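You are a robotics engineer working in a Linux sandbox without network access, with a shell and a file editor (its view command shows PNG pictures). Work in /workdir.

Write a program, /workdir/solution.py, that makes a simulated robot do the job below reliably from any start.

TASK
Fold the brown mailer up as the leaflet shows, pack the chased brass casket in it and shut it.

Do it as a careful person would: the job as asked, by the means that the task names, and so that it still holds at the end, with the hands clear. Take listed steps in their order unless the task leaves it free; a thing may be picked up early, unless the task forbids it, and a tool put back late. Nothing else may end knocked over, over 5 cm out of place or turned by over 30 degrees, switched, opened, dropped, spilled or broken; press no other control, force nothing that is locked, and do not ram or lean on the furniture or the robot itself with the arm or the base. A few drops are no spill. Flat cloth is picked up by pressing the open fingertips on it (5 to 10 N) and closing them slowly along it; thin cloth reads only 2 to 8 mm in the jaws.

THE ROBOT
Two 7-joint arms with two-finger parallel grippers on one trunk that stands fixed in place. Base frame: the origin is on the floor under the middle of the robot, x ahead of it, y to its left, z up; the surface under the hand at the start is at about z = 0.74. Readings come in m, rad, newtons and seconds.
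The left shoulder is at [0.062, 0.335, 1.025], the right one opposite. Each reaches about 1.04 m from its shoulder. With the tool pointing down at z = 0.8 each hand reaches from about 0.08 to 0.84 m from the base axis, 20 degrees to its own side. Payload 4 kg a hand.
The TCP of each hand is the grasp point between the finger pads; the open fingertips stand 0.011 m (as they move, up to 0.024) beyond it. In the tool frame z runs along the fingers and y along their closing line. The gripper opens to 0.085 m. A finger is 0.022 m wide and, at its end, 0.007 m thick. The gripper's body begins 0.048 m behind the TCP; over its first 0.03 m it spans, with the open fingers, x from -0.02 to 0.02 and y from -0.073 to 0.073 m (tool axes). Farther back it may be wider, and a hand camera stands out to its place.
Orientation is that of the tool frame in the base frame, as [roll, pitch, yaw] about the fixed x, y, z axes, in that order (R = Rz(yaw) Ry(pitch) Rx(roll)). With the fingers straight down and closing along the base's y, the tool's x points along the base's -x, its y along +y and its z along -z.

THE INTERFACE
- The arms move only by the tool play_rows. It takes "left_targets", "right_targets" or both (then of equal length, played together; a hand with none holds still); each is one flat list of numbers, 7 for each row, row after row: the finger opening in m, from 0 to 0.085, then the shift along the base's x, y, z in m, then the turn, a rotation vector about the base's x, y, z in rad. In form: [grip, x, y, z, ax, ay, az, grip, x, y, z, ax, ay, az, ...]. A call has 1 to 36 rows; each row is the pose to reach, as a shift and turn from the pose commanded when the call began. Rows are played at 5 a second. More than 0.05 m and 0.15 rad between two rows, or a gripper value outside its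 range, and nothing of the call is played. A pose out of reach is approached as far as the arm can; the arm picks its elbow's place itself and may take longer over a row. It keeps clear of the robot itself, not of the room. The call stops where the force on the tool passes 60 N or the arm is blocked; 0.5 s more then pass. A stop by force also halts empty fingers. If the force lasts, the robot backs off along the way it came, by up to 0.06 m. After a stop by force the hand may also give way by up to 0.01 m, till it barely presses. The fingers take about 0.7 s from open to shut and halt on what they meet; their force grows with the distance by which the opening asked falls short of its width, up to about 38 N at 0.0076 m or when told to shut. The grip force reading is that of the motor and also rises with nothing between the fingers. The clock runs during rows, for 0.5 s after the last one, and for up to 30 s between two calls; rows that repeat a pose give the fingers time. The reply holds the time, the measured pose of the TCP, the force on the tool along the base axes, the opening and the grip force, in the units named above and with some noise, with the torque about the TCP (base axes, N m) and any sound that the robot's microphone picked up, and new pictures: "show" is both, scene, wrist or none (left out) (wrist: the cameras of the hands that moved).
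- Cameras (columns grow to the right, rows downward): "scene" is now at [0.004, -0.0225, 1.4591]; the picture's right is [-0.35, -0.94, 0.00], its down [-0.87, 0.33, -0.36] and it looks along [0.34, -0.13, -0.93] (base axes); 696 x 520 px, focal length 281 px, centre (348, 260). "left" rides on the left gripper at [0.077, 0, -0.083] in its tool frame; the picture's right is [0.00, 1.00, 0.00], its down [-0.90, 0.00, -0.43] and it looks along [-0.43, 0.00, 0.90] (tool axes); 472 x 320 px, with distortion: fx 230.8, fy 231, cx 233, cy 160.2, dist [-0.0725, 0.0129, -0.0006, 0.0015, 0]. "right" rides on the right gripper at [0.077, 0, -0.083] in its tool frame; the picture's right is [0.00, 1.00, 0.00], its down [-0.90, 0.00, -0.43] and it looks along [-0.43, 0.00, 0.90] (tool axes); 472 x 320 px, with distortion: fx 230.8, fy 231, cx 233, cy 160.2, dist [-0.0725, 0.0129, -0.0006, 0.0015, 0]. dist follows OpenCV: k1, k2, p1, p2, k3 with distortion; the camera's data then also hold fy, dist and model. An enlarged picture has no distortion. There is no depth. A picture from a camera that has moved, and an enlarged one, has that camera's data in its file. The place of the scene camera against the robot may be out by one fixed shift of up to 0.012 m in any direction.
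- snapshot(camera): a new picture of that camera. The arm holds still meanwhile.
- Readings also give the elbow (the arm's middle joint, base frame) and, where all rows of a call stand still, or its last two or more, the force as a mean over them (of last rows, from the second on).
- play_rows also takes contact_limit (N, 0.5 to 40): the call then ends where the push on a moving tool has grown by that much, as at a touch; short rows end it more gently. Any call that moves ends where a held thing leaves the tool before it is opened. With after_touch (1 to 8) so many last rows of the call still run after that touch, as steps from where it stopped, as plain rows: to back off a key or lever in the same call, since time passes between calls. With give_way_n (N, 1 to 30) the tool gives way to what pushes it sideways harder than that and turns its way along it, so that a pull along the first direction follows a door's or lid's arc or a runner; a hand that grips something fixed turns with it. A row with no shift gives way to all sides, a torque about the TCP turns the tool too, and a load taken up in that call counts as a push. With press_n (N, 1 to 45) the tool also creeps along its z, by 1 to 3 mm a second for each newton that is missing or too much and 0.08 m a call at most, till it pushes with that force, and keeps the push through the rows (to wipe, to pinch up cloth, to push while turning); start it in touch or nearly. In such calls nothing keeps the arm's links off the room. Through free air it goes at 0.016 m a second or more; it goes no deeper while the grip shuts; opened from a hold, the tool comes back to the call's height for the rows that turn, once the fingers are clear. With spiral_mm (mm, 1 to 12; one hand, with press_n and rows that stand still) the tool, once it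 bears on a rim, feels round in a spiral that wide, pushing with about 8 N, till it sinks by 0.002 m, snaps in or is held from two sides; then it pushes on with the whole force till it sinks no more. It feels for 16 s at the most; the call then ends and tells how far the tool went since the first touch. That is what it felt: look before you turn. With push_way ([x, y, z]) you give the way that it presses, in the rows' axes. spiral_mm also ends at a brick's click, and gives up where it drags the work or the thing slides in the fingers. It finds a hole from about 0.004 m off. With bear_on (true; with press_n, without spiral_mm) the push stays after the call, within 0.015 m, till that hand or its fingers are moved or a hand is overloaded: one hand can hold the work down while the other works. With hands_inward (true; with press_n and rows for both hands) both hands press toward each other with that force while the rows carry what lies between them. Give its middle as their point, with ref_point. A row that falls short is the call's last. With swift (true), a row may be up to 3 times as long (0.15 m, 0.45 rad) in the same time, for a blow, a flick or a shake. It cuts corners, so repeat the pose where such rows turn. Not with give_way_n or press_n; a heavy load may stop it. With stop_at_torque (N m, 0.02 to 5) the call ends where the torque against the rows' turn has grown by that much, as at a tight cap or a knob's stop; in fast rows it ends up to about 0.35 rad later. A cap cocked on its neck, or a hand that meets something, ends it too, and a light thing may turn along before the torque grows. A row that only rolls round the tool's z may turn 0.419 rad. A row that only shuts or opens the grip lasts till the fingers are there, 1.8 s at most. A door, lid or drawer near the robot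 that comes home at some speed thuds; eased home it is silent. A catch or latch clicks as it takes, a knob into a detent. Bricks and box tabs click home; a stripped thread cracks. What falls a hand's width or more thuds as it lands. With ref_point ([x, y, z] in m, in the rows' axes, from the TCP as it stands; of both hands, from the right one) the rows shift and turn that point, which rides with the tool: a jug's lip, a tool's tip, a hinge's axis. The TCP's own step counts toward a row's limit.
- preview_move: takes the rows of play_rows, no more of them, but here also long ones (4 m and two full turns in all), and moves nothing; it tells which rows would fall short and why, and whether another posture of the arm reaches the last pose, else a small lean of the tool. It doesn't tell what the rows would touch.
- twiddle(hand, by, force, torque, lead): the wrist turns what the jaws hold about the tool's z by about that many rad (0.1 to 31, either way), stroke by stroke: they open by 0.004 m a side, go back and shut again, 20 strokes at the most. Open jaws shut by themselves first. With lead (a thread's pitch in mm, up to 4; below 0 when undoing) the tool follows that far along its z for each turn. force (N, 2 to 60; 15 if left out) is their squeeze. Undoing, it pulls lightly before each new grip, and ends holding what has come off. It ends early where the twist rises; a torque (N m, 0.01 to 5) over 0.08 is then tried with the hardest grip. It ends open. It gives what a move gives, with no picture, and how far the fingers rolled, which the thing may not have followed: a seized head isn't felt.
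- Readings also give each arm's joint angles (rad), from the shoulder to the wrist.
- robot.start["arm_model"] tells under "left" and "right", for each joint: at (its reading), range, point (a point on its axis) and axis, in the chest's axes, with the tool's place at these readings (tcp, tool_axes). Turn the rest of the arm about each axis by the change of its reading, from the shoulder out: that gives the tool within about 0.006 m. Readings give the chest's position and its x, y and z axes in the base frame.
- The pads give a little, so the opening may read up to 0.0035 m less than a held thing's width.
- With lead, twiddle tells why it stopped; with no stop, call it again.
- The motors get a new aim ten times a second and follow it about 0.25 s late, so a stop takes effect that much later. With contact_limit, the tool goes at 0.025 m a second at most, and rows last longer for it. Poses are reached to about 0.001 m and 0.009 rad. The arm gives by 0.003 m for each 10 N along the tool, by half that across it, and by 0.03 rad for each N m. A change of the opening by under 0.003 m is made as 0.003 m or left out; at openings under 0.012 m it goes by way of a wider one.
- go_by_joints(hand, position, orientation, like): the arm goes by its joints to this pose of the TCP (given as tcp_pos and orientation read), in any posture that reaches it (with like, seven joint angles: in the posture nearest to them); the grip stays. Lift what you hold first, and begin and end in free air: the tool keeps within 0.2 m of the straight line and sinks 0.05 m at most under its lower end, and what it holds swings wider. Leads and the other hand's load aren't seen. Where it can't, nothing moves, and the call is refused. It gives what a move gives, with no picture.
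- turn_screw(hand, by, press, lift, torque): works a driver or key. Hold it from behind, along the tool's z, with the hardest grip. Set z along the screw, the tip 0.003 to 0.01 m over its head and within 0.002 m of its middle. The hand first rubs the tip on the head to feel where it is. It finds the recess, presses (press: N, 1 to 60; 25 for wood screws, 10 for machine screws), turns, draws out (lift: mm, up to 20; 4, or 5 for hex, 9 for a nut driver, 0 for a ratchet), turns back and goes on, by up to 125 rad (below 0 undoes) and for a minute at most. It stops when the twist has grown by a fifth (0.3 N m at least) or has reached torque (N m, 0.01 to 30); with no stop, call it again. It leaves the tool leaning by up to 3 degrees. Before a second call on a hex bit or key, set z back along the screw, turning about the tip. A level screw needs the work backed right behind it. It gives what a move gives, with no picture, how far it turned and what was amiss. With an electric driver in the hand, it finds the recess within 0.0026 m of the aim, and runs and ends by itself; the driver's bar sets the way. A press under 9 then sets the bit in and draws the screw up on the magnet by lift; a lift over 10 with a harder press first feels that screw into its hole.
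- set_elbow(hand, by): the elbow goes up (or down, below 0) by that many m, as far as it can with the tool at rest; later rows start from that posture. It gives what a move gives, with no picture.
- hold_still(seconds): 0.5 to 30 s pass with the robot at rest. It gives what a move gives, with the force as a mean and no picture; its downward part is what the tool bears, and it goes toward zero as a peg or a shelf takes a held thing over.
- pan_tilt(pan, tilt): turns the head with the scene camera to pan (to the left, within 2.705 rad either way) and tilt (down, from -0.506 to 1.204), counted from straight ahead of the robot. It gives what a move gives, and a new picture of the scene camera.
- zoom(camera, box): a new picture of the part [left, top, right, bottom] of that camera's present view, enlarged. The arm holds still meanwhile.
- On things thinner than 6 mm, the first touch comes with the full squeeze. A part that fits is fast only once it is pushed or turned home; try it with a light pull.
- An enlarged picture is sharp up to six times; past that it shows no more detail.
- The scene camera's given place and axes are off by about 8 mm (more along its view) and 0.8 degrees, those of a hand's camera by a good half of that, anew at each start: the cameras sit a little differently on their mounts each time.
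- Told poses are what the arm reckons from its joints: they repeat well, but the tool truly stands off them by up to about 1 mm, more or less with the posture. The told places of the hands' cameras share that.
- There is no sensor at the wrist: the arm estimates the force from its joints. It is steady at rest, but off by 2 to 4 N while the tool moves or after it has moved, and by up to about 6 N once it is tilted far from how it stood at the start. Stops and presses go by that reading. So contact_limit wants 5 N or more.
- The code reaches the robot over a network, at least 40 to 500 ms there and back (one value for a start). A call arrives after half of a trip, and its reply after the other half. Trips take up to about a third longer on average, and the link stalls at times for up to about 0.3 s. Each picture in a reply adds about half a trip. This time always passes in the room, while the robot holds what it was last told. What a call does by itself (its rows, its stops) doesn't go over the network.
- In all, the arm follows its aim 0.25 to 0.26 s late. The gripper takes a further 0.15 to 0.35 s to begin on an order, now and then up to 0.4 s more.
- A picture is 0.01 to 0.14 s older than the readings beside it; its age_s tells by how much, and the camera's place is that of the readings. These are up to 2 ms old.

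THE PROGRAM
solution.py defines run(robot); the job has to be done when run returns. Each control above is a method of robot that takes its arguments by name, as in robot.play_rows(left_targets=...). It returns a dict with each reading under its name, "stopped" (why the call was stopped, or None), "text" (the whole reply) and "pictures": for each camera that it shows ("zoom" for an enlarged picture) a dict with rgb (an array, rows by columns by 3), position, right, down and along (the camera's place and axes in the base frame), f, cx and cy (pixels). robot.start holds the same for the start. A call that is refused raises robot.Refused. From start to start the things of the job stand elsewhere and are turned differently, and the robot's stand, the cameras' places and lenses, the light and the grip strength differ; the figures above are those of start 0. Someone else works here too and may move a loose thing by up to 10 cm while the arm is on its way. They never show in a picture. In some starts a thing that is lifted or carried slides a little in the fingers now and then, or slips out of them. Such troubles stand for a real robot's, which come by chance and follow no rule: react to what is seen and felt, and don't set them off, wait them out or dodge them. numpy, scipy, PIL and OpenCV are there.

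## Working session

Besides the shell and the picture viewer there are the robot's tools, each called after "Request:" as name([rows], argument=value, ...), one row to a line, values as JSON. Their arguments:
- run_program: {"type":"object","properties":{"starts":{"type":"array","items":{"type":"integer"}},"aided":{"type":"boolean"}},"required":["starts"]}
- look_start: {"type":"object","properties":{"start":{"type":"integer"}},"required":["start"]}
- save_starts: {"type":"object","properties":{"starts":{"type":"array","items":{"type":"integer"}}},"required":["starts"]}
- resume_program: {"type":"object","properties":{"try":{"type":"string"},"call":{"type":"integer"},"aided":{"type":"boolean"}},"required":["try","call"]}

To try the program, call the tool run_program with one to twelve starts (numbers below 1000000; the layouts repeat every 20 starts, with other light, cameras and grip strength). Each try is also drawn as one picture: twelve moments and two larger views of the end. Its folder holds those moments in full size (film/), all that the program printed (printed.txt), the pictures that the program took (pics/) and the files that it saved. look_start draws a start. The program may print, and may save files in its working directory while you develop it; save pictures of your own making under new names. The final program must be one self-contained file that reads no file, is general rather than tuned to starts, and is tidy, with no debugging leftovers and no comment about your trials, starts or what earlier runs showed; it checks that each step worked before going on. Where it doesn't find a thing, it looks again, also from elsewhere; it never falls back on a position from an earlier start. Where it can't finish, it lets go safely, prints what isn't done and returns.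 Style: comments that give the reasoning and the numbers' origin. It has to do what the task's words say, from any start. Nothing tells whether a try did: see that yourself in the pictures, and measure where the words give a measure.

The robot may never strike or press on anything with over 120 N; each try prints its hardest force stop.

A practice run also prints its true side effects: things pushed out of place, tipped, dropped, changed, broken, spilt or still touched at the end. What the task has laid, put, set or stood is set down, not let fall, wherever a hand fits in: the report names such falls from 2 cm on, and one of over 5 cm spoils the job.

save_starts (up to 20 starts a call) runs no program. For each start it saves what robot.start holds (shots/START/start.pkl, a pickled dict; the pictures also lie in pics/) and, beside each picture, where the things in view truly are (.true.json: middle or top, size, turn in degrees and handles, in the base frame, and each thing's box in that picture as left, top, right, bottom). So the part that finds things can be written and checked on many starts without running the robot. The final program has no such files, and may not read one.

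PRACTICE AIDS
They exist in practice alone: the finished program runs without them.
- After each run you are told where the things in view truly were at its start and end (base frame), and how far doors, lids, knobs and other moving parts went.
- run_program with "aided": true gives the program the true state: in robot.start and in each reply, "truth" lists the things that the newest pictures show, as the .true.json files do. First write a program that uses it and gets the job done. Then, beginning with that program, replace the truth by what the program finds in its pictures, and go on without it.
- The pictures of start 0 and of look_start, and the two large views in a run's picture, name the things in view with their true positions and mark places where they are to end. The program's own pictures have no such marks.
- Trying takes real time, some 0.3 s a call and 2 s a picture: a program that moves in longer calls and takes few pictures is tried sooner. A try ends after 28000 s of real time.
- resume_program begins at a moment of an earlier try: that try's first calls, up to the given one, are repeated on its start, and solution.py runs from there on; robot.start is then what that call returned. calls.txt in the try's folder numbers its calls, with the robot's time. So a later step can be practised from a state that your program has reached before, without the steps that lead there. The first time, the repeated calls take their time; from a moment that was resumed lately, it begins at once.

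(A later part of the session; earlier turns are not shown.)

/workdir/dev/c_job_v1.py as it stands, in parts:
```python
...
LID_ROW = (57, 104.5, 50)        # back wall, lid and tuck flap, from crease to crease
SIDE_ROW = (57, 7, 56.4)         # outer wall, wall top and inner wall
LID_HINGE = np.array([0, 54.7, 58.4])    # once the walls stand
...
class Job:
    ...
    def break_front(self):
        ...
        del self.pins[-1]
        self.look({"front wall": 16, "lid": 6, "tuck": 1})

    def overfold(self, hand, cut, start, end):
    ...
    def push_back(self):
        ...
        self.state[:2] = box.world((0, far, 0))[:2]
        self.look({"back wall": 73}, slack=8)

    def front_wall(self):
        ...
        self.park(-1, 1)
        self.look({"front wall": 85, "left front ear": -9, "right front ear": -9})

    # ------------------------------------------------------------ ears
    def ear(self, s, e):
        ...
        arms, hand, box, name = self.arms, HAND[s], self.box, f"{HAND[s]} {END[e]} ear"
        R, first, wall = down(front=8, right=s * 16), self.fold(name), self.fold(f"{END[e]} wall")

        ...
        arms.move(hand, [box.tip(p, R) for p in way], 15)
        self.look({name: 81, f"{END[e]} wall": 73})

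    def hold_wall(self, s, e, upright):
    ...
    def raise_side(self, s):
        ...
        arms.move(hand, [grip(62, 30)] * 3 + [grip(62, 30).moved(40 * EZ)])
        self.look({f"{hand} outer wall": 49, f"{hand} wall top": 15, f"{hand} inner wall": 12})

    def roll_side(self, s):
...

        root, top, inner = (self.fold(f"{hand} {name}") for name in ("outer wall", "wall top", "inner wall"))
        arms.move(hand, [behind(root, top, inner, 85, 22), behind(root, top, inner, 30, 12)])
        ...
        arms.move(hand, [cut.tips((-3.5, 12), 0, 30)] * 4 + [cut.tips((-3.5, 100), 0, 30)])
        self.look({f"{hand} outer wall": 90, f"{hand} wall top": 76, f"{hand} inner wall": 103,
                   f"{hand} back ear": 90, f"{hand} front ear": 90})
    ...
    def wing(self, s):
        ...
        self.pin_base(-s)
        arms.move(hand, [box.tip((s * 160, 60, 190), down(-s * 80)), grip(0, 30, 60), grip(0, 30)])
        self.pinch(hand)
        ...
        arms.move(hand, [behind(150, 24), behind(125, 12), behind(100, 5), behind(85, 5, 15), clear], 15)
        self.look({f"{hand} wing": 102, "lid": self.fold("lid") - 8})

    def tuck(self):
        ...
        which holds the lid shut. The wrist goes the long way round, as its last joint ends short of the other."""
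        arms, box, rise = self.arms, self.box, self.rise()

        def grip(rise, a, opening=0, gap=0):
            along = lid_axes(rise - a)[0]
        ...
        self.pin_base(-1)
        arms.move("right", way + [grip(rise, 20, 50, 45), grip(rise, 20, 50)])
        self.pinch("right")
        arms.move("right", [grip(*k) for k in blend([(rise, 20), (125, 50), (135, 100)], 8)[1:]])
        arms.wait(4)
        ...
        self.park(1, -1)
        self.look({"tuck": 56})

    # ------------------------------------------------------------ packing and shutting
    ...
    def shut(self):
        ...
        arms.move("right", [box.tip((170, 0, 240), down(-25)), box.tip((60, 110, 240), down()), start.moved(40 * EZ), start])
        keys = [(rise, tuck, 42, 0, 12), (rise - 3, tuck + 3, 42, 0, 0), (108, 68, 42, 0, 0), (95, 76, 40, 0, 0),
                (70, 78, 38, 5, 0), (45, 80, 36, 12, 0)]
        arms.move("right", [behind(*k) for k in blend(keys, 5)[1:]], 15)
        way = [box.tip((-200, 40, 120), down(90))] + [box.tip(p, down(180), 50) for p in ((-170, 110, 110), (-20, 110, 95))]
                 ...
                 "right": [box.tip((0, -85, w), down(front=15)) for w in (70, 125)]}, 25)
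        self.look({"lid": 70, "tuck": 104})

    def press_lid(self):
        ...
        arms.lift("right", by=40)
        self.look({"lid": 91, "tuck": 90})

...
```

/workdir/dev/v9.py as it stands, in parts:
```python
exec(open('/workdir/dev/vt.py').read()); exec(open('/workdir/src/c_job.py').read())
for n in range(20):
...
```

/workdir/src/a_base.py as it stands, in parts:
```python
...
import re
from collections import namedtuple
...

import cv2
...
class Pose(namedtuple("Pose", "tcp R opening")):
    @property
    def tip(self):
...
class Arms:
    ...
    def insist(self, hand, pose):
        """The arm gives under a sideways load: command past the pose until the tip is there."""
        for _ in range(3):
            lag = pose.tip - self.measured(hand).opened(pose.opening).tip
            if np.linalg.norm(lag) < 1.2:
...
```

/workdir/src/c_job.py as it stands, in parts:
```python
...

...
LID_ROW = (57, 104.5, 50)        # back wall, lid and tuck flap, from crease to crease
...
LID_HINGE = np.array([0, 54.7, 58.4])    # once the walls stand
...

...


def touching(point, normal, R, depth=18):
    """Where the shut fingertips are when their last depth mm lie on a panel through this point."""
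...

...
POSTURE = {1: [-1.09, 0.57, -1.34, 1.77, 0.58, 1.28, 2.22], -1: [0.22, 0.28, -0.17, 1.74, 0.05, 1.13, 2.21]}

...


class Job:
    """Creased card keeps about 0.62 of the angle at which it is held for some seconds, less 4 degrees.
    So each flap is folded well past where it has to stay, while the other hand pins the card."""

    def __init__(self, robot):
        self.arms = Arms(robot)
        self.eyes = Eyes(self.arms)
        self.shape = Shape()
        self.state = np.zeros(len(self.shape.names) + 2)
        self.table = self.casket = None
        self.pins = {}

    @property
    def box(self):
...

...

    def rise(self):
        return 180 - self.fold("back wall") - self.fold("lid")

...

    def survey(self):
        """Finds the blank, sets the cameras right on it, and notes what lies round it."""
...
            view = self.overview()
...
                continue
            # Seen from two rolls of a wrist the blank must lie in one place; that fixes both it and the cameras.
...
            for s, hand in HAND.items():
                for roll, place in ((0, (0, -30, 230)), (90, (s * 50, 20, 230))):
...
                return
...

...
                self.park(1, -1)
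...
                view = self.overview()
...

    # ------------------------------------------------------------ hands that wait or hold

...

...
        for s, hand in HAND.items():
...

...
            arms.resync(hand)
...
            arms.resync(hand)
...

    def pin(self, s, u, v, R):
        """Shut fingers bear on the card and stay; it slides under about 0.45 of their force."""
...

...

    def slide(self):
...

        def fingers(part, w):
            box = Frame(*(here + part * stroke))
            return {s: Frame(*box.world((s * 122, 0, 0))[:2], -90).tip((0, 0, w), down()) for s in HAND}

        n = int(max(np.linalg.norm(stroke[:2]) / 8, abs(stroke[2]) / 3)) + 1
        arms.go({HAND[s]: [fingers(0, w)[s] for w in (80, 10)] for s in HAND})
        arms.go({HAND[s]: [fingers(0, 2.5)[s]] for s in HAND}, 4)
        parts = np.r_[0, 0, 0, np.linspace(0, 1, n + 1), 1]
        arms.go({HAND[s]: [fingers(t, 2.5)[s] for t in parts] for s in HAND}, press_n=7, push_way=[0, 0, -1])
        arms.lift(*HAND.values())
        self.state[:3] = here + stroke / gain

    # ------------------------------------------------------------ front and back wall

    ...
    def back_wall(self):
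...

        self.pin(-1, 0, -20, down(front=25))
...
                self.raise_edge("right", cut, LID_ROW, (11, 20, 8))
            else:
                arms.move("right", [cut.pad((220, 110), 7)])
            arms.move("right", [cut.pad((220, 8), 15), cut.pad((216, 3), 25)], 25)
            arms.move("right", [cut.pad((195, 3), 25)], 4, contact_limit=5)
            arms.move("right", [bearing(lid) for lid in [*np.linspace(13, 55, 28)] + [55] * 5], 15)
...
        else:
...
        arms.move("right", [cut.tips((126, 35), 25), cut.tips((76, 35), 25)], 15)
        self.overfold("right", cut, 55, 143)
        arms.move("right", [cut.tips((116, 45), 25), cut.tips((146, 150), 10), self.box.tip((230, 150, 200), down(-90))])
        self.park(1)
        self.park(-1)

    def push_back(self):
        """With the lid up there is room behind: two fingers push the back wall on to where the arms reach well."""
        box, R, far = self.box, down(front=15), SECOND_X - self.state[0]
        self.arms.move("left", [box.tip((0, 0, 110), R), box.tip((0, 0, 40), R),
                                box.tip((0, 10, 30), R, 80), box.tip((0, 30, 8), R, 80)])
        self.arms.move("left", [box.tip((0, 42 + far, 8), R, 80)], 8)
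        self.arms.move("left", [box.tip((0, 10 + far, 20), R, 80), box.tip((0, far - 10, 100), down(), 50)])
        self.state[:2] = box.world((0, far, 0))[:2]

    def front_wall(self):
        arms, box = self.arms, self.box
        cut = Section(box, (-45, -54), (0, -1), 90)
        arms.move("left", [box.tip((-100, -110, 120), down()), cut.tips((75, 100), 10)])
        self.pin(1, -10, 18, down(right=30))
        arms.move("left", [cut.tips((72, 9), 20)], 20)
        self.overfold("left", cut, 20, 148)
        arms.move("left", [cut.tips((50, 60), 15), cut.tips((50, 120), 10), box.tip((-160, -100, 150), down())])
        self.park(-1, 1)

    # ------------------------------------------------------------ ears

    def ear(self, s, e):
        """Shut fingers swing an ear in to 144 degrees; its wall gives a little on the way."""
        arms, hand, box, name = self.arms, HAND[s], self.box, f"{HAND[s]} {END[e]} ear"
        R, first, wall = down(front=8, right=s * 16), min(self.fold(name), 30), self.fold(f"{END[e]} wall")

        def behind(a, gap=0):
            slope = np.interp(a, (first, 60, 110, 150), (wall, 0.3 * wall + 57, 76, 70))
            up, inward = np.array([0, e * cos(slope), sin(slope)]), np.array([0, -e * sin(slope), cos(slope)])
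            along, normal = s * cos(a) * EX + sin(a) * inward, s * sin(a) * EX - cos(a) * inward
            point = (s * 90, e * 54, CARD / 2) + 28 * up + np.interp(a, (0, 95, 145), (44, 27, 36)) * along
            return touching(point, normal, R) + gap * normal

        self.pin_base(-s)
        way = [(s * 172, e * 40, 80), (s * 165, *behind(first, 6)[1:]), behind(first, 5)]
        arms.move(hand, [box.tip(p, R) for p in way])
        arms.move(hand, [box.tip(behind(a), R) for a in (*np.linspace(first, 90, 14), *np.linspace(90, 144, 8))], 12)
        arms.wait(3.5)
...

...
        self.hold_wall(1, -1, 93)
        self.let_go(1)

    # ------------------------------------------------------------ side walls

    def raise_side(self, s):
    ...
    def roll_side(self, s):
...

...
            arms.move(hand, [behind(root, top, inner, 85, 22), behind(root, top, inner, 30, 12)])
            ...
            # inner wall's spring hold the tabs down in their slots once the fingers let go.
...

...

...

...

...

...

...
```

```bash
cd /workdir
python3 - <<'E'
s=open('src/c_job.py').read()
def between(a,b,new):
    global s
    i=s.index(a); j=s.index(b,i); s=s[:i]+new+s[j:]
def rep(a,b):
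    global s
    assert s.count(a)==1,(s.count(a),a); s=s.replace(a,b)

between('class Job:','    @property','''SECOND_X = 458                   # how far ahead of the robot both arms reach all round the standing walls
FRONT = Frame(430, -110, -90)    # the middle of where the two arms work
ASIDE = {s: FRONT.tip((s * 300, 0, 235), down(-s * 30), 85) for s in HAND}
# Joint angles there with the elbow up and the last joint free to turn as far as the work needs.
POSTURE = {1: [-1.09, 0.57, -1.34, 1.77, 0.58, 1.28, 2.22], -1: [0.22, 0.28, -0.17, 1.74, 0.05, 1.13, 2.21]}

# What a step is called, its moves, the test that it worked, and the folds that it may leave, the likeliest first.
Step = namedtuple("Step", "what act done outcomes tries", defaults=((), 3))


class Job:
    """Creased card keeps about 0.62 of the angle at which it is held for some seconds, less 4 degrees.
    So each flap is folded well past where it has to stay, while the other hand pins the card."""

    def __init__(self, robot):
        self.arms = Arms(robot)
        self.eyes = Eyes(self.arms)
        self.shape = Shape()
        self.state = np.zeros(len(self.shape.names) + 2)
        self.table = self.casket = None
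        self.pins = {}

''')
rep('''    def rise(self):
''','''    def side_folds(self, s):
        return [self.fold(f"{HAND[s]} {name}") for name in SIDE]

    def rise(self):
''')
rep('''LID_ROW = (57''','''SIDE = ("outer wall", "wall top", "inner wall")
LID_ROW = (57''')
rep("SIDE_ROW = (57, 7, 56.4)         # outer wall, wall top and inner wall","SIDE_ROW = (57, 7, 56.4)         # likewise the three panels of a side")
between('    def survey(self):','    # ------------------------------------------------------------ hands that wait','''    def survey(self):
        """Finds the blank, sets the cameras right on it, and notes what lies round it."""
        arms, eyes, shape = self.arms, self.eyes, self.shape
        self.stand_aside()
        for pan in (-0.2, -0.5, 0.1) * 2:
            eyes.turn_head(pan, 1.1)
            view = self.overview()
            state = search_place(shape, np.r_[FRONT.place, self.state[3:]], view, 260, 180)
            if plainness(shape, state, [view]).mean() < 0.5:
                continue
            # Seen from two rolls of a wrist the blank must lie in one place; that fixes both it and the cameras.
            around = self.corners(state, 70)
            views = [eyes.view("scene", around)]
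            for s, hand in HAND.items():
                for roll, place in ((0, (0, -30, 230)), (90, (s * 50, 20, 230))):
                    arms.move(hand, [FRONT.tip(place, down(-s * roll), 85)])
                    views.append(eyes.view(hand, around))
                arms.move(hand, [ASIDE[s]])
            views, errors = [view for view in views if view], {camera: np.zeros(6) for camera in eyes.errors}
            state = calibrate(shape, state, views, errors)
            if len(views) == 5 and min(plainness(shape, state, [view]).mean() for view in views) > 0.68:
                self.state, eyes.errors = state, errors
                self.table = Table(self.overview(), self.box)
                return
        raise Setback("the cameras do not agree on where the blank lies")

    def look(self, *outcomes):
        """Fits the mailer to what the three cameras show: folded as in one of the outcomes, or as before."""
        shape, guesses = self.shape, []
        for folds in (*outcomes, {}):
            guesses.append(self.state.copy())
            guesses[-1][[shape.index(name) for name in folds]] = list(folds.values())
        creases = [shape.index(name) for name in outcomes[0]] if outcomes else []
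        for lost in range(3):
            if lost:        # it may have been moved: search the table, then again with the arms out of the way
                self.park(1, -1)
                if lost > 1:
                    self.stand_aside()
                view = self.overview()
                found = [search_place(shape, guess, view, 150, 45 * lost ** 2) for guess in (guesses[0], guesses[-1])]
                self.state = max(found, key=lambda state: merit(shape, state, [view]))
                guesses = [np.r_[self.state[:3], guess[3:]] for guess in guesses]
            self.park(*(s for s in HAND if s not in self.pins))
            views = [self.eyes.view(camera, self.corners(guesses[0], 40)) for camera in self.eyes.errors]
            views = [view for view in views if view]
            place = search_place(shape, guesses[0], views[0], 32, 8, 8)[:3]
            state = fit(shape, guesses + [np.r_[place, guess[3:]] for guess in guesses], views, creases)
            if plainness(shape, state, views).mean() > 0.48:
                self.state = state
                return
        raise Setback("the mailer is not to be made out")

    def spot_casket(self):
        """Where the head sees the casket now, or None."""
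        self.casket = find_casket(self.overview(), (450, 50), 380)
        return self.casket

    def seek_casket(self):
        """The left arm or the mailer may hide it from the head, so the hands' cameras search too."""
        self.park(1, -1)
        if self.spot_casket():
            return self.casket
        self.stand_aside()
        for s, hand in reversed(HAND.items()):
            for u in (300, 100):
                self.arms.move(hand, [FRONT.tip((s * u, 0, 250), down(), 85)])
                view = self.eyes.view(hand, FRONT.world([(s * u + a, v, 0) for a in (-400, 400) for v in (-150, 400)]))
                self.casket = find_casket(view, FRONT.world((s * u, 50, 0)), 250)
                self.arms.move(hand, [ASIDE[s]])
                if self.casket or self.spot_casket():
                    return self.casket
        raise Setback("the casket is not to be seen")

''')
rep('''    def pin(self, s, u, v, R):''','''    def stand_aside(self):
        """By the joints, which also unwinds a wrist."""
        for s, hand in HAND.items():
            self.arms.repose(hand, ASIDE[s], POSTURE[s])

    def back_off(self):
        """After a setback: lets go of pinched card, and takes both hands up over the lid and away."""
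        arms = self.arms
        for s, hand in sorted(HAND.items(), key=lambda item: item[0] in self.pins):
            arms.resync(hand)
            if arms.opening(hand) > arms.sent[hand].opening + 1.5:
                arms.grip(hand, arms.opening(hand) + 14, 3)
            for shift in (-35 * arms.sent[hand].R[:, 2], EZ * max(0, TABLE + 185 - arms.sent[hand].tip[2])):
                with suppress(Setback):     # as far as the arm can
                    arms.move(hand, [arms.sent[hand].moved(shift)], 15)
            arms.resync(hand)
        self.pins.clear()
        self.stand_aside()

    def pin(self, s, u, v, R):''')
between('    def slide(self):','    # ------------------------------------------------------------ front and back wall','''    def has_room(self):
        self.spot_casket()
        return max(abs(self.first_place() - self.state[:3]) / (7, 12, 2.5)) < 1

    def slide(self):
        """Two fingertips on the outer walls draw the flat blank a stroke toward its first place."""
        arms, here, gain = self.arms, self.state[:3].copy(), 1.3    # they slip, so they go further than it has to
        stroke = gain * (self.next_place(self.first_place()) - here)

        def fingers(part, w):
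            box = Frame(*(here + part * stroke))
            return {s: Frame(*box.world((s * 122, 0, 0))[:2], -90).tip((0, 0, w), down()) for s in HAND}

        n = int(max(np.linalg.norm(stroke[:2]) / 8, abs(stroke[2]) / 3)) + 1
        arms.go({HAND[s]: [fingers(0, w)[s] for w in (80, 10)] for s in HAND})
        arms.go({HAND[s]: [fingers(0, 2.5)[s]] for s in HAND}, 4)
        parts = np.r_[0, 0, 0, np.linspace(0, 1, n + 1), 1]
        arms.go({HAND[s]: [fingers(t, 2.5)[s] for t in parts] for s in HAND}, press_n=7, push_way=[0, 0, -1])
        arms.lift(*HAND.values())
        self.state[:3] = here + stroke / gain

''')
rep('''        self.look({"front wall": 16, "lid": 6, "tuck": 1})
''','')
between('''        self.pin(-1, 0, -20, down(front=25))''','''    def push_back(self):''','''        self.pin(-1, 0, -20, down(front=25))
        if self.fold("back wall") < 45:
            if chain(LID_ROW, [self.fold(name) for name in ("back wall", "lid", "tuck")])[0][1] < 12:
                self.raise_edge("right", cut, LID_ROW, (11, 20, 8))
            else:
                arms.move("right", [cut.pad((220, 110), 7)])
            arms.move("right", [cut.pad((220, 8), 15), cut.pad((216, 3), 25)], 25)
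            arms.move("right", [cut.pad((195, 3), 25)], 4, contact_limit=5)
            arms.move("right", [bearing(lid) for lid in [*np.linspace(13, 55, 28)] + [55] * 5], 15)
            arms.move("right", [cut.pad(190 * polar(80), 20), cut.pad(232 * polar(68), 10)], 25)
        else:
            arms.move("right", [self.box.tip((200, 200, 200), down(-90))])
        arms.move("right", [cut.tips((191, 190), 5), cut.tips((196, 45), 15)], 25)
        arms.move("right", [cut.tips((126, 35), 25), cut.tips((76, 35), 25)], 15)
        self.overfold("right", cut, 55, 143)
        arms.move("right", [cut.tips((116, 45), 25), cut.tips((146, 150), 10), self.box.tip((230, 150, 200), down(-90))])
        self.park(1)
        self.park(-1)

''')
rep('''        self.look({"back wall": 73}, slack=8)
''','')
rep('''        self.look({"front wall": 85, "left front ear": -9, "right front ear": -9})
''','')
rep('''        self.look({name: 81, f"{END[e]} wall": 73})
''','')
rep('''R, first, wall = down(front=8, right=s * 16), self.fold(name), self.fold''','''R, first, wall = down(front=8, right=s * 16), min(self.fold(name), 30), self.fold''')
rep('''    # ------------------------------------------------------------ side walls
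''','''    def straighten_front(self):
        """Folding the ears has let the walls sink outward, and so lifted the ears into the side wall's way."""
        self.hold_wall(1, -1, 93)
        self.let_go(1)

    # ------------------------------------------------------------ side walls
''')
rep('''        self.look({f"{hand} outer wall": 49, f"{hand} wall top": 15, f"{hand} inner wall": 12})
''','')
between('''        root, top, inner = (self.fold(''','''        for _ in range(3):
            arms.move(hand, [cut.tips((-7, 10), 0)]''','''        root, top, inner = self.side_folds(s)
        slope = root + top + inner
        if slope < 110:
            arms.move(hand, [behind(root, top, inner, 85, 22), behind(root, top, inner, 30, 12)])
            # Pressed close to the wall top, that crease yields rather than the next. Only then does the
            # inner wall's spring hold the tabs down in their slots once the fingers let go.
            keys = [(root, top, inner, 30, 0), (90, 30, 8, 22, 0), (93, 60, 10, 14, 0), (93, 85, 8, 11, -2),
                    (92, 88, 20, 30, 0), (90, 85, 55, 48, 0)]
            arms.move(hand, [behind(*k) for k in blend(keys, 7)], 12)
            arms.wait(3.5)
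            keys = [(88, 72, 38), (75, 60, 30), (60, 52, 24)]
            arms.move(hand, [behind(*k, 42) for k in keys] + [behind(55, 45, 20, 42, 10)], 12)
            root, slope = 50, 128
        else:
            arms.move(hand, [die(root, slope, 25, 46, 10, 15).moved(45 * EZ)])
        keys = [(root, slope, 25, 46, 10, 15), (65, max(165, slope + 25), 28, 48, 0, 5), (80, max(185, slope + 38), 28, 48, 0, 0),
                (88, max(200, slope + 48), 25, 48, 0, 0), (89, 220, 18, 50, 0, 0), (89, 240, 10, 50, 0, 0), (89, 252, 4, 50, 0, 0)]
        arms.move(hand, [die(*keys[0])])
        arms.move(hand, [die(*k) for k in blend(keys, 5)[1:]], 10)
''')
between('''        self.look({f"{hand} outer wall": 90''','''    # ------------------------------------------------------------ the lid's flaps''','''
    def seat_side(self, s, clicks):
        """A firm push on the wall's top sends its two tabs home; each clicks."""
        hand, box = HAND[s], self.box
        for v in (-22, 22, 0):
            self.arms.move(hand, [box.tip((s * 89.5, v, w), down()) for w in (100, 68)])
            self.arms.move(hand, [box.tip((s * 89.5, v, 54), down())], 2, contact_limit=6)
            self.arms.press(hand, 35, rows=8)
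            self.arms.lift(hand)
            if self.arms.clicks >= clicks + 2:
                return

    def lock_side(self, s):
        """Until the first side is locked, nothing but the other hand keeps the back wall upright."""
        clicks = self.arms.clicks
        if self.side_folds(s)[0] < 84:
            if not self.is_locked(-s):
                self.park(-s)
                self.hold_wall(-s, 1, 91)
                self.look({"back wall": 91, f"{HAND[-s]} back ear": 88})
            else:
                self.pin_base(-s)
            self.roll_side(s)
            if self.pins[-s] == "ear":
                self.let_go(-s)
            self.look(*side_outcomes(s, (90, 80, 100)))
        if self.side_folds(s)[0] >= 84:
            self.seat_side(s, clicks)

    def is_locked(self, s):
        """Loose, the outer wall springs back to 50 degrees."""
        root, top, inner = self.side_folds(s)
        return root >= 84 and root + top + inner > 255

''')
rep('''def touching(''','''def side_outcomes(s, *folds):
    """The folds given, and those in which a side is left when its roll springs open."""
    return [{f"{HAND[s]} {name}": a for name, a in zip(SIDE, angles)} for angles in (*folds, (51, 41, 58), (51, 56, 25))]


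def touching(''')
between('''        arms.move(hand, [box.tip((s * 160, 60, 190), down(-s * 80)), grip(0, 30, 60)''','''        arms.move(hand, [behind(*k) for k in blend([(70, 0)''','''        first, clear = self.fold(f"{hand} wing"), box.tip((s * 150, 25, 170), R)
        if first < 55:
            arms.move(hand, [box.tip((s * 160, 60, 190), down(-s * 80)), grip(first, 30, 60), grip(first, 30)])
            self.pinch(hand)
            arms.move(hand, [grip(a) for a in np.linspace(first, 122, 19)[1:]])
            arms.wait(4)
            arms.move(hand, [grip(a) for a in np.linspace(122, 72, 8)[1:]] + [grip(72, 25)] * 3 + [grip(72, 25, 60)])
            arms.move(hand, [box.tip((s * 160, 30, 190), down(-s * 80))])
        arms.move(hand, [clear, behind(70, 0, 25), behind(70, 0, 3)])
''')
rep('''        self.look({f"{hand} wing": 102, "lid": self.fold("lid") - 8})
''','')
rep('''        arms, box, rise = self.arms, self.box, self.rise()

        def grip(rise, a''','''        arms, box, rise, first = self.arms, self.box, self.rise(), max(self.fold("tuck"), 20)

        def grip(rise, a''')
rep('''way + [grip(rise, 20, 50, 45), grip(rise, 20, 50)])''','''way + [grip(rise, first, 50, 45), grip(rise, first, 50)])''')
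rep('''blend([(rise, 20), (125, 50)''','''blend([(rise, first), (125, 50)''')
rep('''        self.look({"tuck": 56})
''','')
between('''    def pack(self):''','''    def shut(self):''','''    def over(self, frame, place, opening):
        """The left hand along the frame's u; its fingertips stand so high when they hold the casket."""
        yaw = self.box.place[2] + wrap(frame.place[2] - self.box.place[2], 180)
        return Frame(*frame.world(place)[:2], yaw).tip((0, 0, place[2]), down(90), CASKET[1]).opened(opening)

    def take_casket(self):
        """By the upper half of its long sides: any deeper and the knuckles would meet the mailer's walls."""
        arms, casket = self.arms, self.seek_casket()
        high = self.over(casket, (0, 0, 200), 80)
        arms.move("left", [arms.sent["left"].moved(EZ * max(0, high.tcp[2] - arms.sent["left"].tcp[2])), high])
        for w in (110, 50, 50):     # it may be moved while the hand is on its way
            arms.move("left", [self.over(casket, (0, 0, w), 80)])
            view = self.eyes.view("left", casket.world([(u, v, 30) for u in (-160, 160) for v in (-160, 160)]))
            before, casket = casket, find_casket(view, casket.place, 120)
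            if casket is None:
                raise Setback("the casket is not where it was")
            if w == 50 and np.linalg.norm(casket.origin - before.origin) < 5:
                break
        arms.move("left", [self.over(casket, (0, 0, 45), 80)])
        if arms.move("left", [self.over(casket, (0, 0, 14), 80)], 5, contact_limit=8):
            raise Setback("a finger met something beside the casket")
        arms.grip("left", 40, 5)
        self.casket = casket
        self.carry([(casket, (0, 0, 30))])

    def carry(self, way):
        """The jaws read 52 mm on the casket, and shut to 40 once it has slipped out."""
        self.arms.move("left", [self.over(*place, 40) for place in way], 20, slips=0)
        if not 46 < self.arms.opening("left") < 58:
            raise Setback("the casket is not in the fingers")

    def set_down(self):
        """Straight down until it is borne, however far it has slid in the fingers; then lets go."""
        arms, here = self.arms, self.arms.sent["left"]
        lowest = here.moved(EZ * (TABLE + reach_of(CASKET[1]) + 11 - here.tcp[2]))
        arms.move("left", [lowest], 3, slips=0, contact_limit=6)
        here = arms.sent["left"].opened(64)
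        arms.move("left", [here] * 4 + [here.moved(75 * EZ)], 20)

    def bring_casket(self, way):
        """Low over the table first, so that a slip is no fall. If it is held up, it goes back where it lay."""
        self.take_casket()
        u, v, _ = self.box.local(self.casket.origin)
        beside = (self.box, (-175, -50, 30)) if u < -175 else (self.casket, (0, 0, 30))
        try:
            self.carry(way(beside))
        except Setback:
            if self.arms.opening("left") < 46:
                raise
            here = self.arms.sent["left"]
            height = max(88, here.tip[2] - TABLE + 10)
            self.carry([(self.box, (*self.box.local(here.tip)[:2], height)), (self.casket, (0, 0, height)), (self.casket, (0, 0, 34))])
        self.set_down()

    def way_is_clear(self):
        """The fingers need 40 mm beside the left wall and its ears."""
        self.park(-1)
        self.spot_casket()
        return self.casket_gap(self.box.world([(u, v, 0) for u, v in np.mgrid[-215:0:10, -70:71:10].reshape(2, -1).T]
                                              + [(-140, v, 0) for v in (-110, -90, 90, 110)])) > 32

    def clear_way(self):
        self.bring_casket(lambda beside: [(self.box, (-330, self.box.local(self.casket.origin)[1], 30))])

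    def pack(self):
        """In over the front left corner, clear of the wings; 88 mm takes its foot 14 mm over the walls."""
        box = self.box
        self.bring_casket(lambda beside: [beside, (beside[0], (*beside[1][:2], 88))]
                          + [(box, place) for place in ((-40, -40, 88), (0, -6, 88), (0, -6, 34))])
        self.arms.move("left", [self.over(box, place, 64) for place in ((-40, -45, 100), (-170, -50, 110))], 20)

    def is_packed(self):
        """On the base, clear of the walls and of where the wings and the tuck flap come down."""
        around = self.box.world([(u, v, 30) for u in (-110, 110) for v in (-80, 80)])
        for camera in self.eyes.errors:
            view = self.eyes.view(camera, around)
            casket = view and find_casket(view, self.box.place, 45, CARD)
            if casket:
                corners = casket.world([(u * CASKET[0] / 2, v * CASKET[1] / 2, 0) for u in HAND for v in END])
                return np.all(abs(self.box.local(corners)[:, :2]) < (78, 50))
        return False

''')
rep('''        keys = [(rise, tuck, 42, 0, 12), (rise - 3, tuck + 3, 42, 0, 0), (108, 68, 42, 0, 0), (95, 76, 40, 0, 0),
                (70, 78, 38, 5, 0), (45, 80, 36, 12, 0)]
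''','''        keys = [(108, 68, 42, 0, 0), (95, 76, 40, 0, 0), (70, 78, 38, 5, 0)]
        keys = [(rise, tuck, 42, 0, 12), (rise - 3, tuck + 3, 42, 0, 0), *(k for k in keys if k[0] < rise - 6), (45, 80, 36, 12, 0)]
''')
rep('''        self.look({"lid": 70, "tuck": 104})
''','')
i=s.index('''        self.look({"lid": 91, "tuck": 90})''')
s=s[:i]+'''        self.park(1)
        arms.wait(8)        # long enough for a lid that will not hold to creep open
        self.state[self.shape.index("tuck")] = 90

    # ------------------------------------------------------------ the order of work

    def plan(self):
        """The leaflet's order: front and back wall, ears, side walls, wings and tuck flap, lid."""
        def folding(what, act, least, folds):
            return Step(what, act, lambda: self.fold(next(iter(folds))) >= least, [folds])

        def ears_of(end, angle):
            return {f"{side} {end} ear": angle for side in HAND.values()}

        clear_way = Step("move the casket out of the fingers' way", self.clear_way, self.way_is_clear)
        yield Step("find the blank", self.survey, lambda: self.table is not None, tries=2)
        yield Step("slide it to where there is room", self.slide, self.has_room, tries=10)
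        yield folding("break the front wall's crease", self.break_front, 11, {"front wall": 16, "lid": 6, "tuck": 1})
        yield folding("fold up the back wall", self.back_wall, 62, {"back wall": 77, "lid": -16, **ears_of("back", -6)})
        yield Step("push the mailer back", self.push_back, lambda: self.state[0] > SECOND_X - 12, [{"back wall": 73}])
        yield folding("fold up the front wall", self.front_wall, 70, {"front wall": 85, **ears_of("front", -9)})
        yield clear_way
        for s in (-1, 1):
            for e, end in END.items():
                name = f"{HAND[s]} {end} ear"
                yield folding(f"fold in the {name}", partial(self.ear, s, e), 68, {name: 81, f"{end} wall": 73})
        yield folding("straighten the front wall", self.straighten_front, 82, {"front wall": 86})
        for s, side in HAND.items():
            if s < 0:
                yield clear_way
            yield folding(f"raise the {side} wall", partial(self.raise_side, s), 35, side_outcomes(s, (49, 18, 6))[0])
            yield Step(f"roll in the {side} wall", partial(self.lock_side, s), partial(self.is_locked, s),
                       side_outcomes(s, (90, 92, 87)))
        for s, lid in ((-1, -25), (1, -33)):
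            yield folding(f"fold the {HAND[s]} wing", partial(self.wing, s), 88, {f"{HAND[s]} wing": 102, "lid": lid})
        yield folding("fold the tuck flap", self.tuck, 42, {"tuck": 56})
        yield Step("pack the casket", self.pack, self.is_packed, tries=4)
        yield Step("tuck in the flap", self.shut, lambda: self.rise() < 28 and self.fold("tuck") > 92,
                   [{"lid": 70, "tuck": 104}, {"lid": 45, "tuck": 70}])
        yield Step("press the lid shut", self.press_lid, lambda: self.rise() < 4, [{"lid": 91}])

    def perform(self, step):
        """Acts and looks until the step's test is met; each try starts from what is then seen."""
        trouble = None
        for _ in range(step.tries):
            if step.done():
                return
            try:
                step.act()
            except Setback as why:
                trouble = why
                self.back_off()
            if self.table is not None:
                self.look(*step.outcomes)
        if not step.done():
            raise trouble or Setback("it does not stay as it should")


def run(robot):
    job = Job(robot)
    steps = list(job.plan())
    for number, step in enumerate(steps):
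        try:
            job.perform(step)
        except Setback as why:
            with suppress(Setback):
                job.back_off()
            print(f"Could not {step.what}: {why}.")
            print("Not done:", "; ".join(step.what for step in steps[number:]))
            return
    print("The mailer is folded, packed and shut.")
'''
open('src/c_job.py','w').write(s)
s=open('src/a_base.py').read()
s=s.replace("from collections import namedtuple\n","from collections import namedtuple\nfrom contextlib import suppress\nfrom functools import partial\n")
open('src/a_base.py','w').write(s)

s=open('src/z_dev.py').read()
i=s.index('    def report(self'); 
s=s[:i]+'''    def report(self, before=None, outcomes=()):
        spy = self.arms.robot; self.k = getattr(self, 'k', 0) + 1
        tr = self.true_state() if spy.T else None; names = list(outcomes[0]) if outcomes else []
        pickle.dump(dict(stage=self.stage, views=spy.rec, before=before, outcomes=outcomes, est=self.state, truth=tr, errors=self.eyes.errors, T=spy.T, fresh={n: spy.n - a for n, a in spy.age.items()}, call=spy.n, pins=self.pins), open(f'look{self.k:02d}.pkl', 'wb')); spy.rec = []
        r = self.arms.reply; head = f"{self.k} c{spy.n} t{r['time_s']:.0f} {self.stage} {self.state[:3]}"; tail = f'k{self.arms.clicks}' * bool(self.arms.clicks)
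        if tr is None: return log(head, *[f'{short(n)}={self.fold(n):.0f}' for n in names], tail)
        e = self.state - tr
        log(head, 'e', e[:3], *[f'{short(n)}={tr[i]:.0f}{e[i]:+.0f}' for n in self.shape.names[1:] for i in [self.shape.index(n)] if abs(e[i]) > 9 or n in names], tail)
    def survey(self):
        super().survey(); self.report()
    def look(self, *outcomes):
        before = self.state.copy()
        try: super().look(*outcomes)
        finally: self.report(before, outcomes)
    def back_off(self):
        log('  SETBACK', self.stage, 'c%d' % self.arms.robot.n, str(sys.exc_info()[1])[:200], [f.lineno for f in traceback.extract_tb(sys.exc_info()[2])]); super().back_off()
    def perform(self, step):
        f = getattr(step.act, 'func', step.act); begin(self, f.__name__ + ''.join(f'{x:+d}' for x in getattr(step.act, 'args', ()))); super().perform(step)
def begin(job, name):
    job.stage = name
    with open('detail.txt', 'a') as o: print('#', job.stage, np.round(job.arms.reply['left_joint angles'], 2).tolist(), np.round(job.arms.reply['right_joint angles'], 2).tolist(), file=o)
_find = find_casket
def find_casket(view, around, span, floor=0.0):
    c = _find(view, around, span, floor); k = SPY.T.get('chased brass casket')
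    with open('detail.txt', 'a') as o: print('casket', view.camera, c and c.place, k and (k['centre'], k['yaw']), file=o)
    return c
def run(robot):
    global SPY
    spy = SPY = Spy(robot)
    if 'RESUME' in globals():
        spy.start = dict(robot.start, pictures={c: dict(j, rgb=np.zeros((520, 696, 3) if c == 'scene' else (320, 472, 3))) for c, j in RESUME['wide'].items()}); spy.n = RESUME['call']
        spy.age = {k: spy.n for k in spy.age}
    job = spy.job = Dev(spy); job.stage = 'start'
    try:
        if 'RESUME' in globals():
            job.state = np.array(RESUME['state']); job.eyes.errors.update({c: np.array(e) for c, e in RESUME['errors'].items()}); job.k = 50; job.table = 0
            return exp(job)
        for step in job.plan(): job.perform(step)
        log('DONE', job.arms.reply['time_s'])
    except Exception:
        log('FAILED', job.stage, spy.n, traceback.format_exc()[-300:])
'''
s=s.replace('import pickle, time, traceback','import pickle, sys, time, traceback')
open('src/z_dev.py','w').write(s)
E
dev/b.sh src/a_base.py src/b_vision.py src/c_job.py src/z_dev.py; python3 -m pyflakes solution.py 2>&1 | head; python3 -c "
exec(open('solution.py').read()); print(len(list(Job.plan(Job.__new__(Job)))))"
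```

```text
python3.13: No module named pyflakes
23
```

```bash
cd /workdir; python3 - <<'E'
s=open('src/c_job.py').read()
s=s.replace('''self.shut, lambda: self.rise() < 28 and self.fold("tuck") > 92,
                   [{''','''self.shut, self.is_tucked, [{''')
s=s.replace('''    def press_lid(self):''','''    def is_tucked(self):
        """The flap's edge is behind the front wall and under its top."""
        rise = self.rise()
        _, v, w = LID_HINGE + LID_ROW[1] * lid_axes(rise)[0] + LID_ROW[2] * lid_axes(rise - self.fold("tuck"))[0]
        return v > -56 and w < 57

    def press_lid(self):''')
open('src/c_job.py','w').write(s)
E
dev/b.sh src/a_base.py src/b_vision.py src/c_job.py src/z_dev.py
```

```text
(no output)
```

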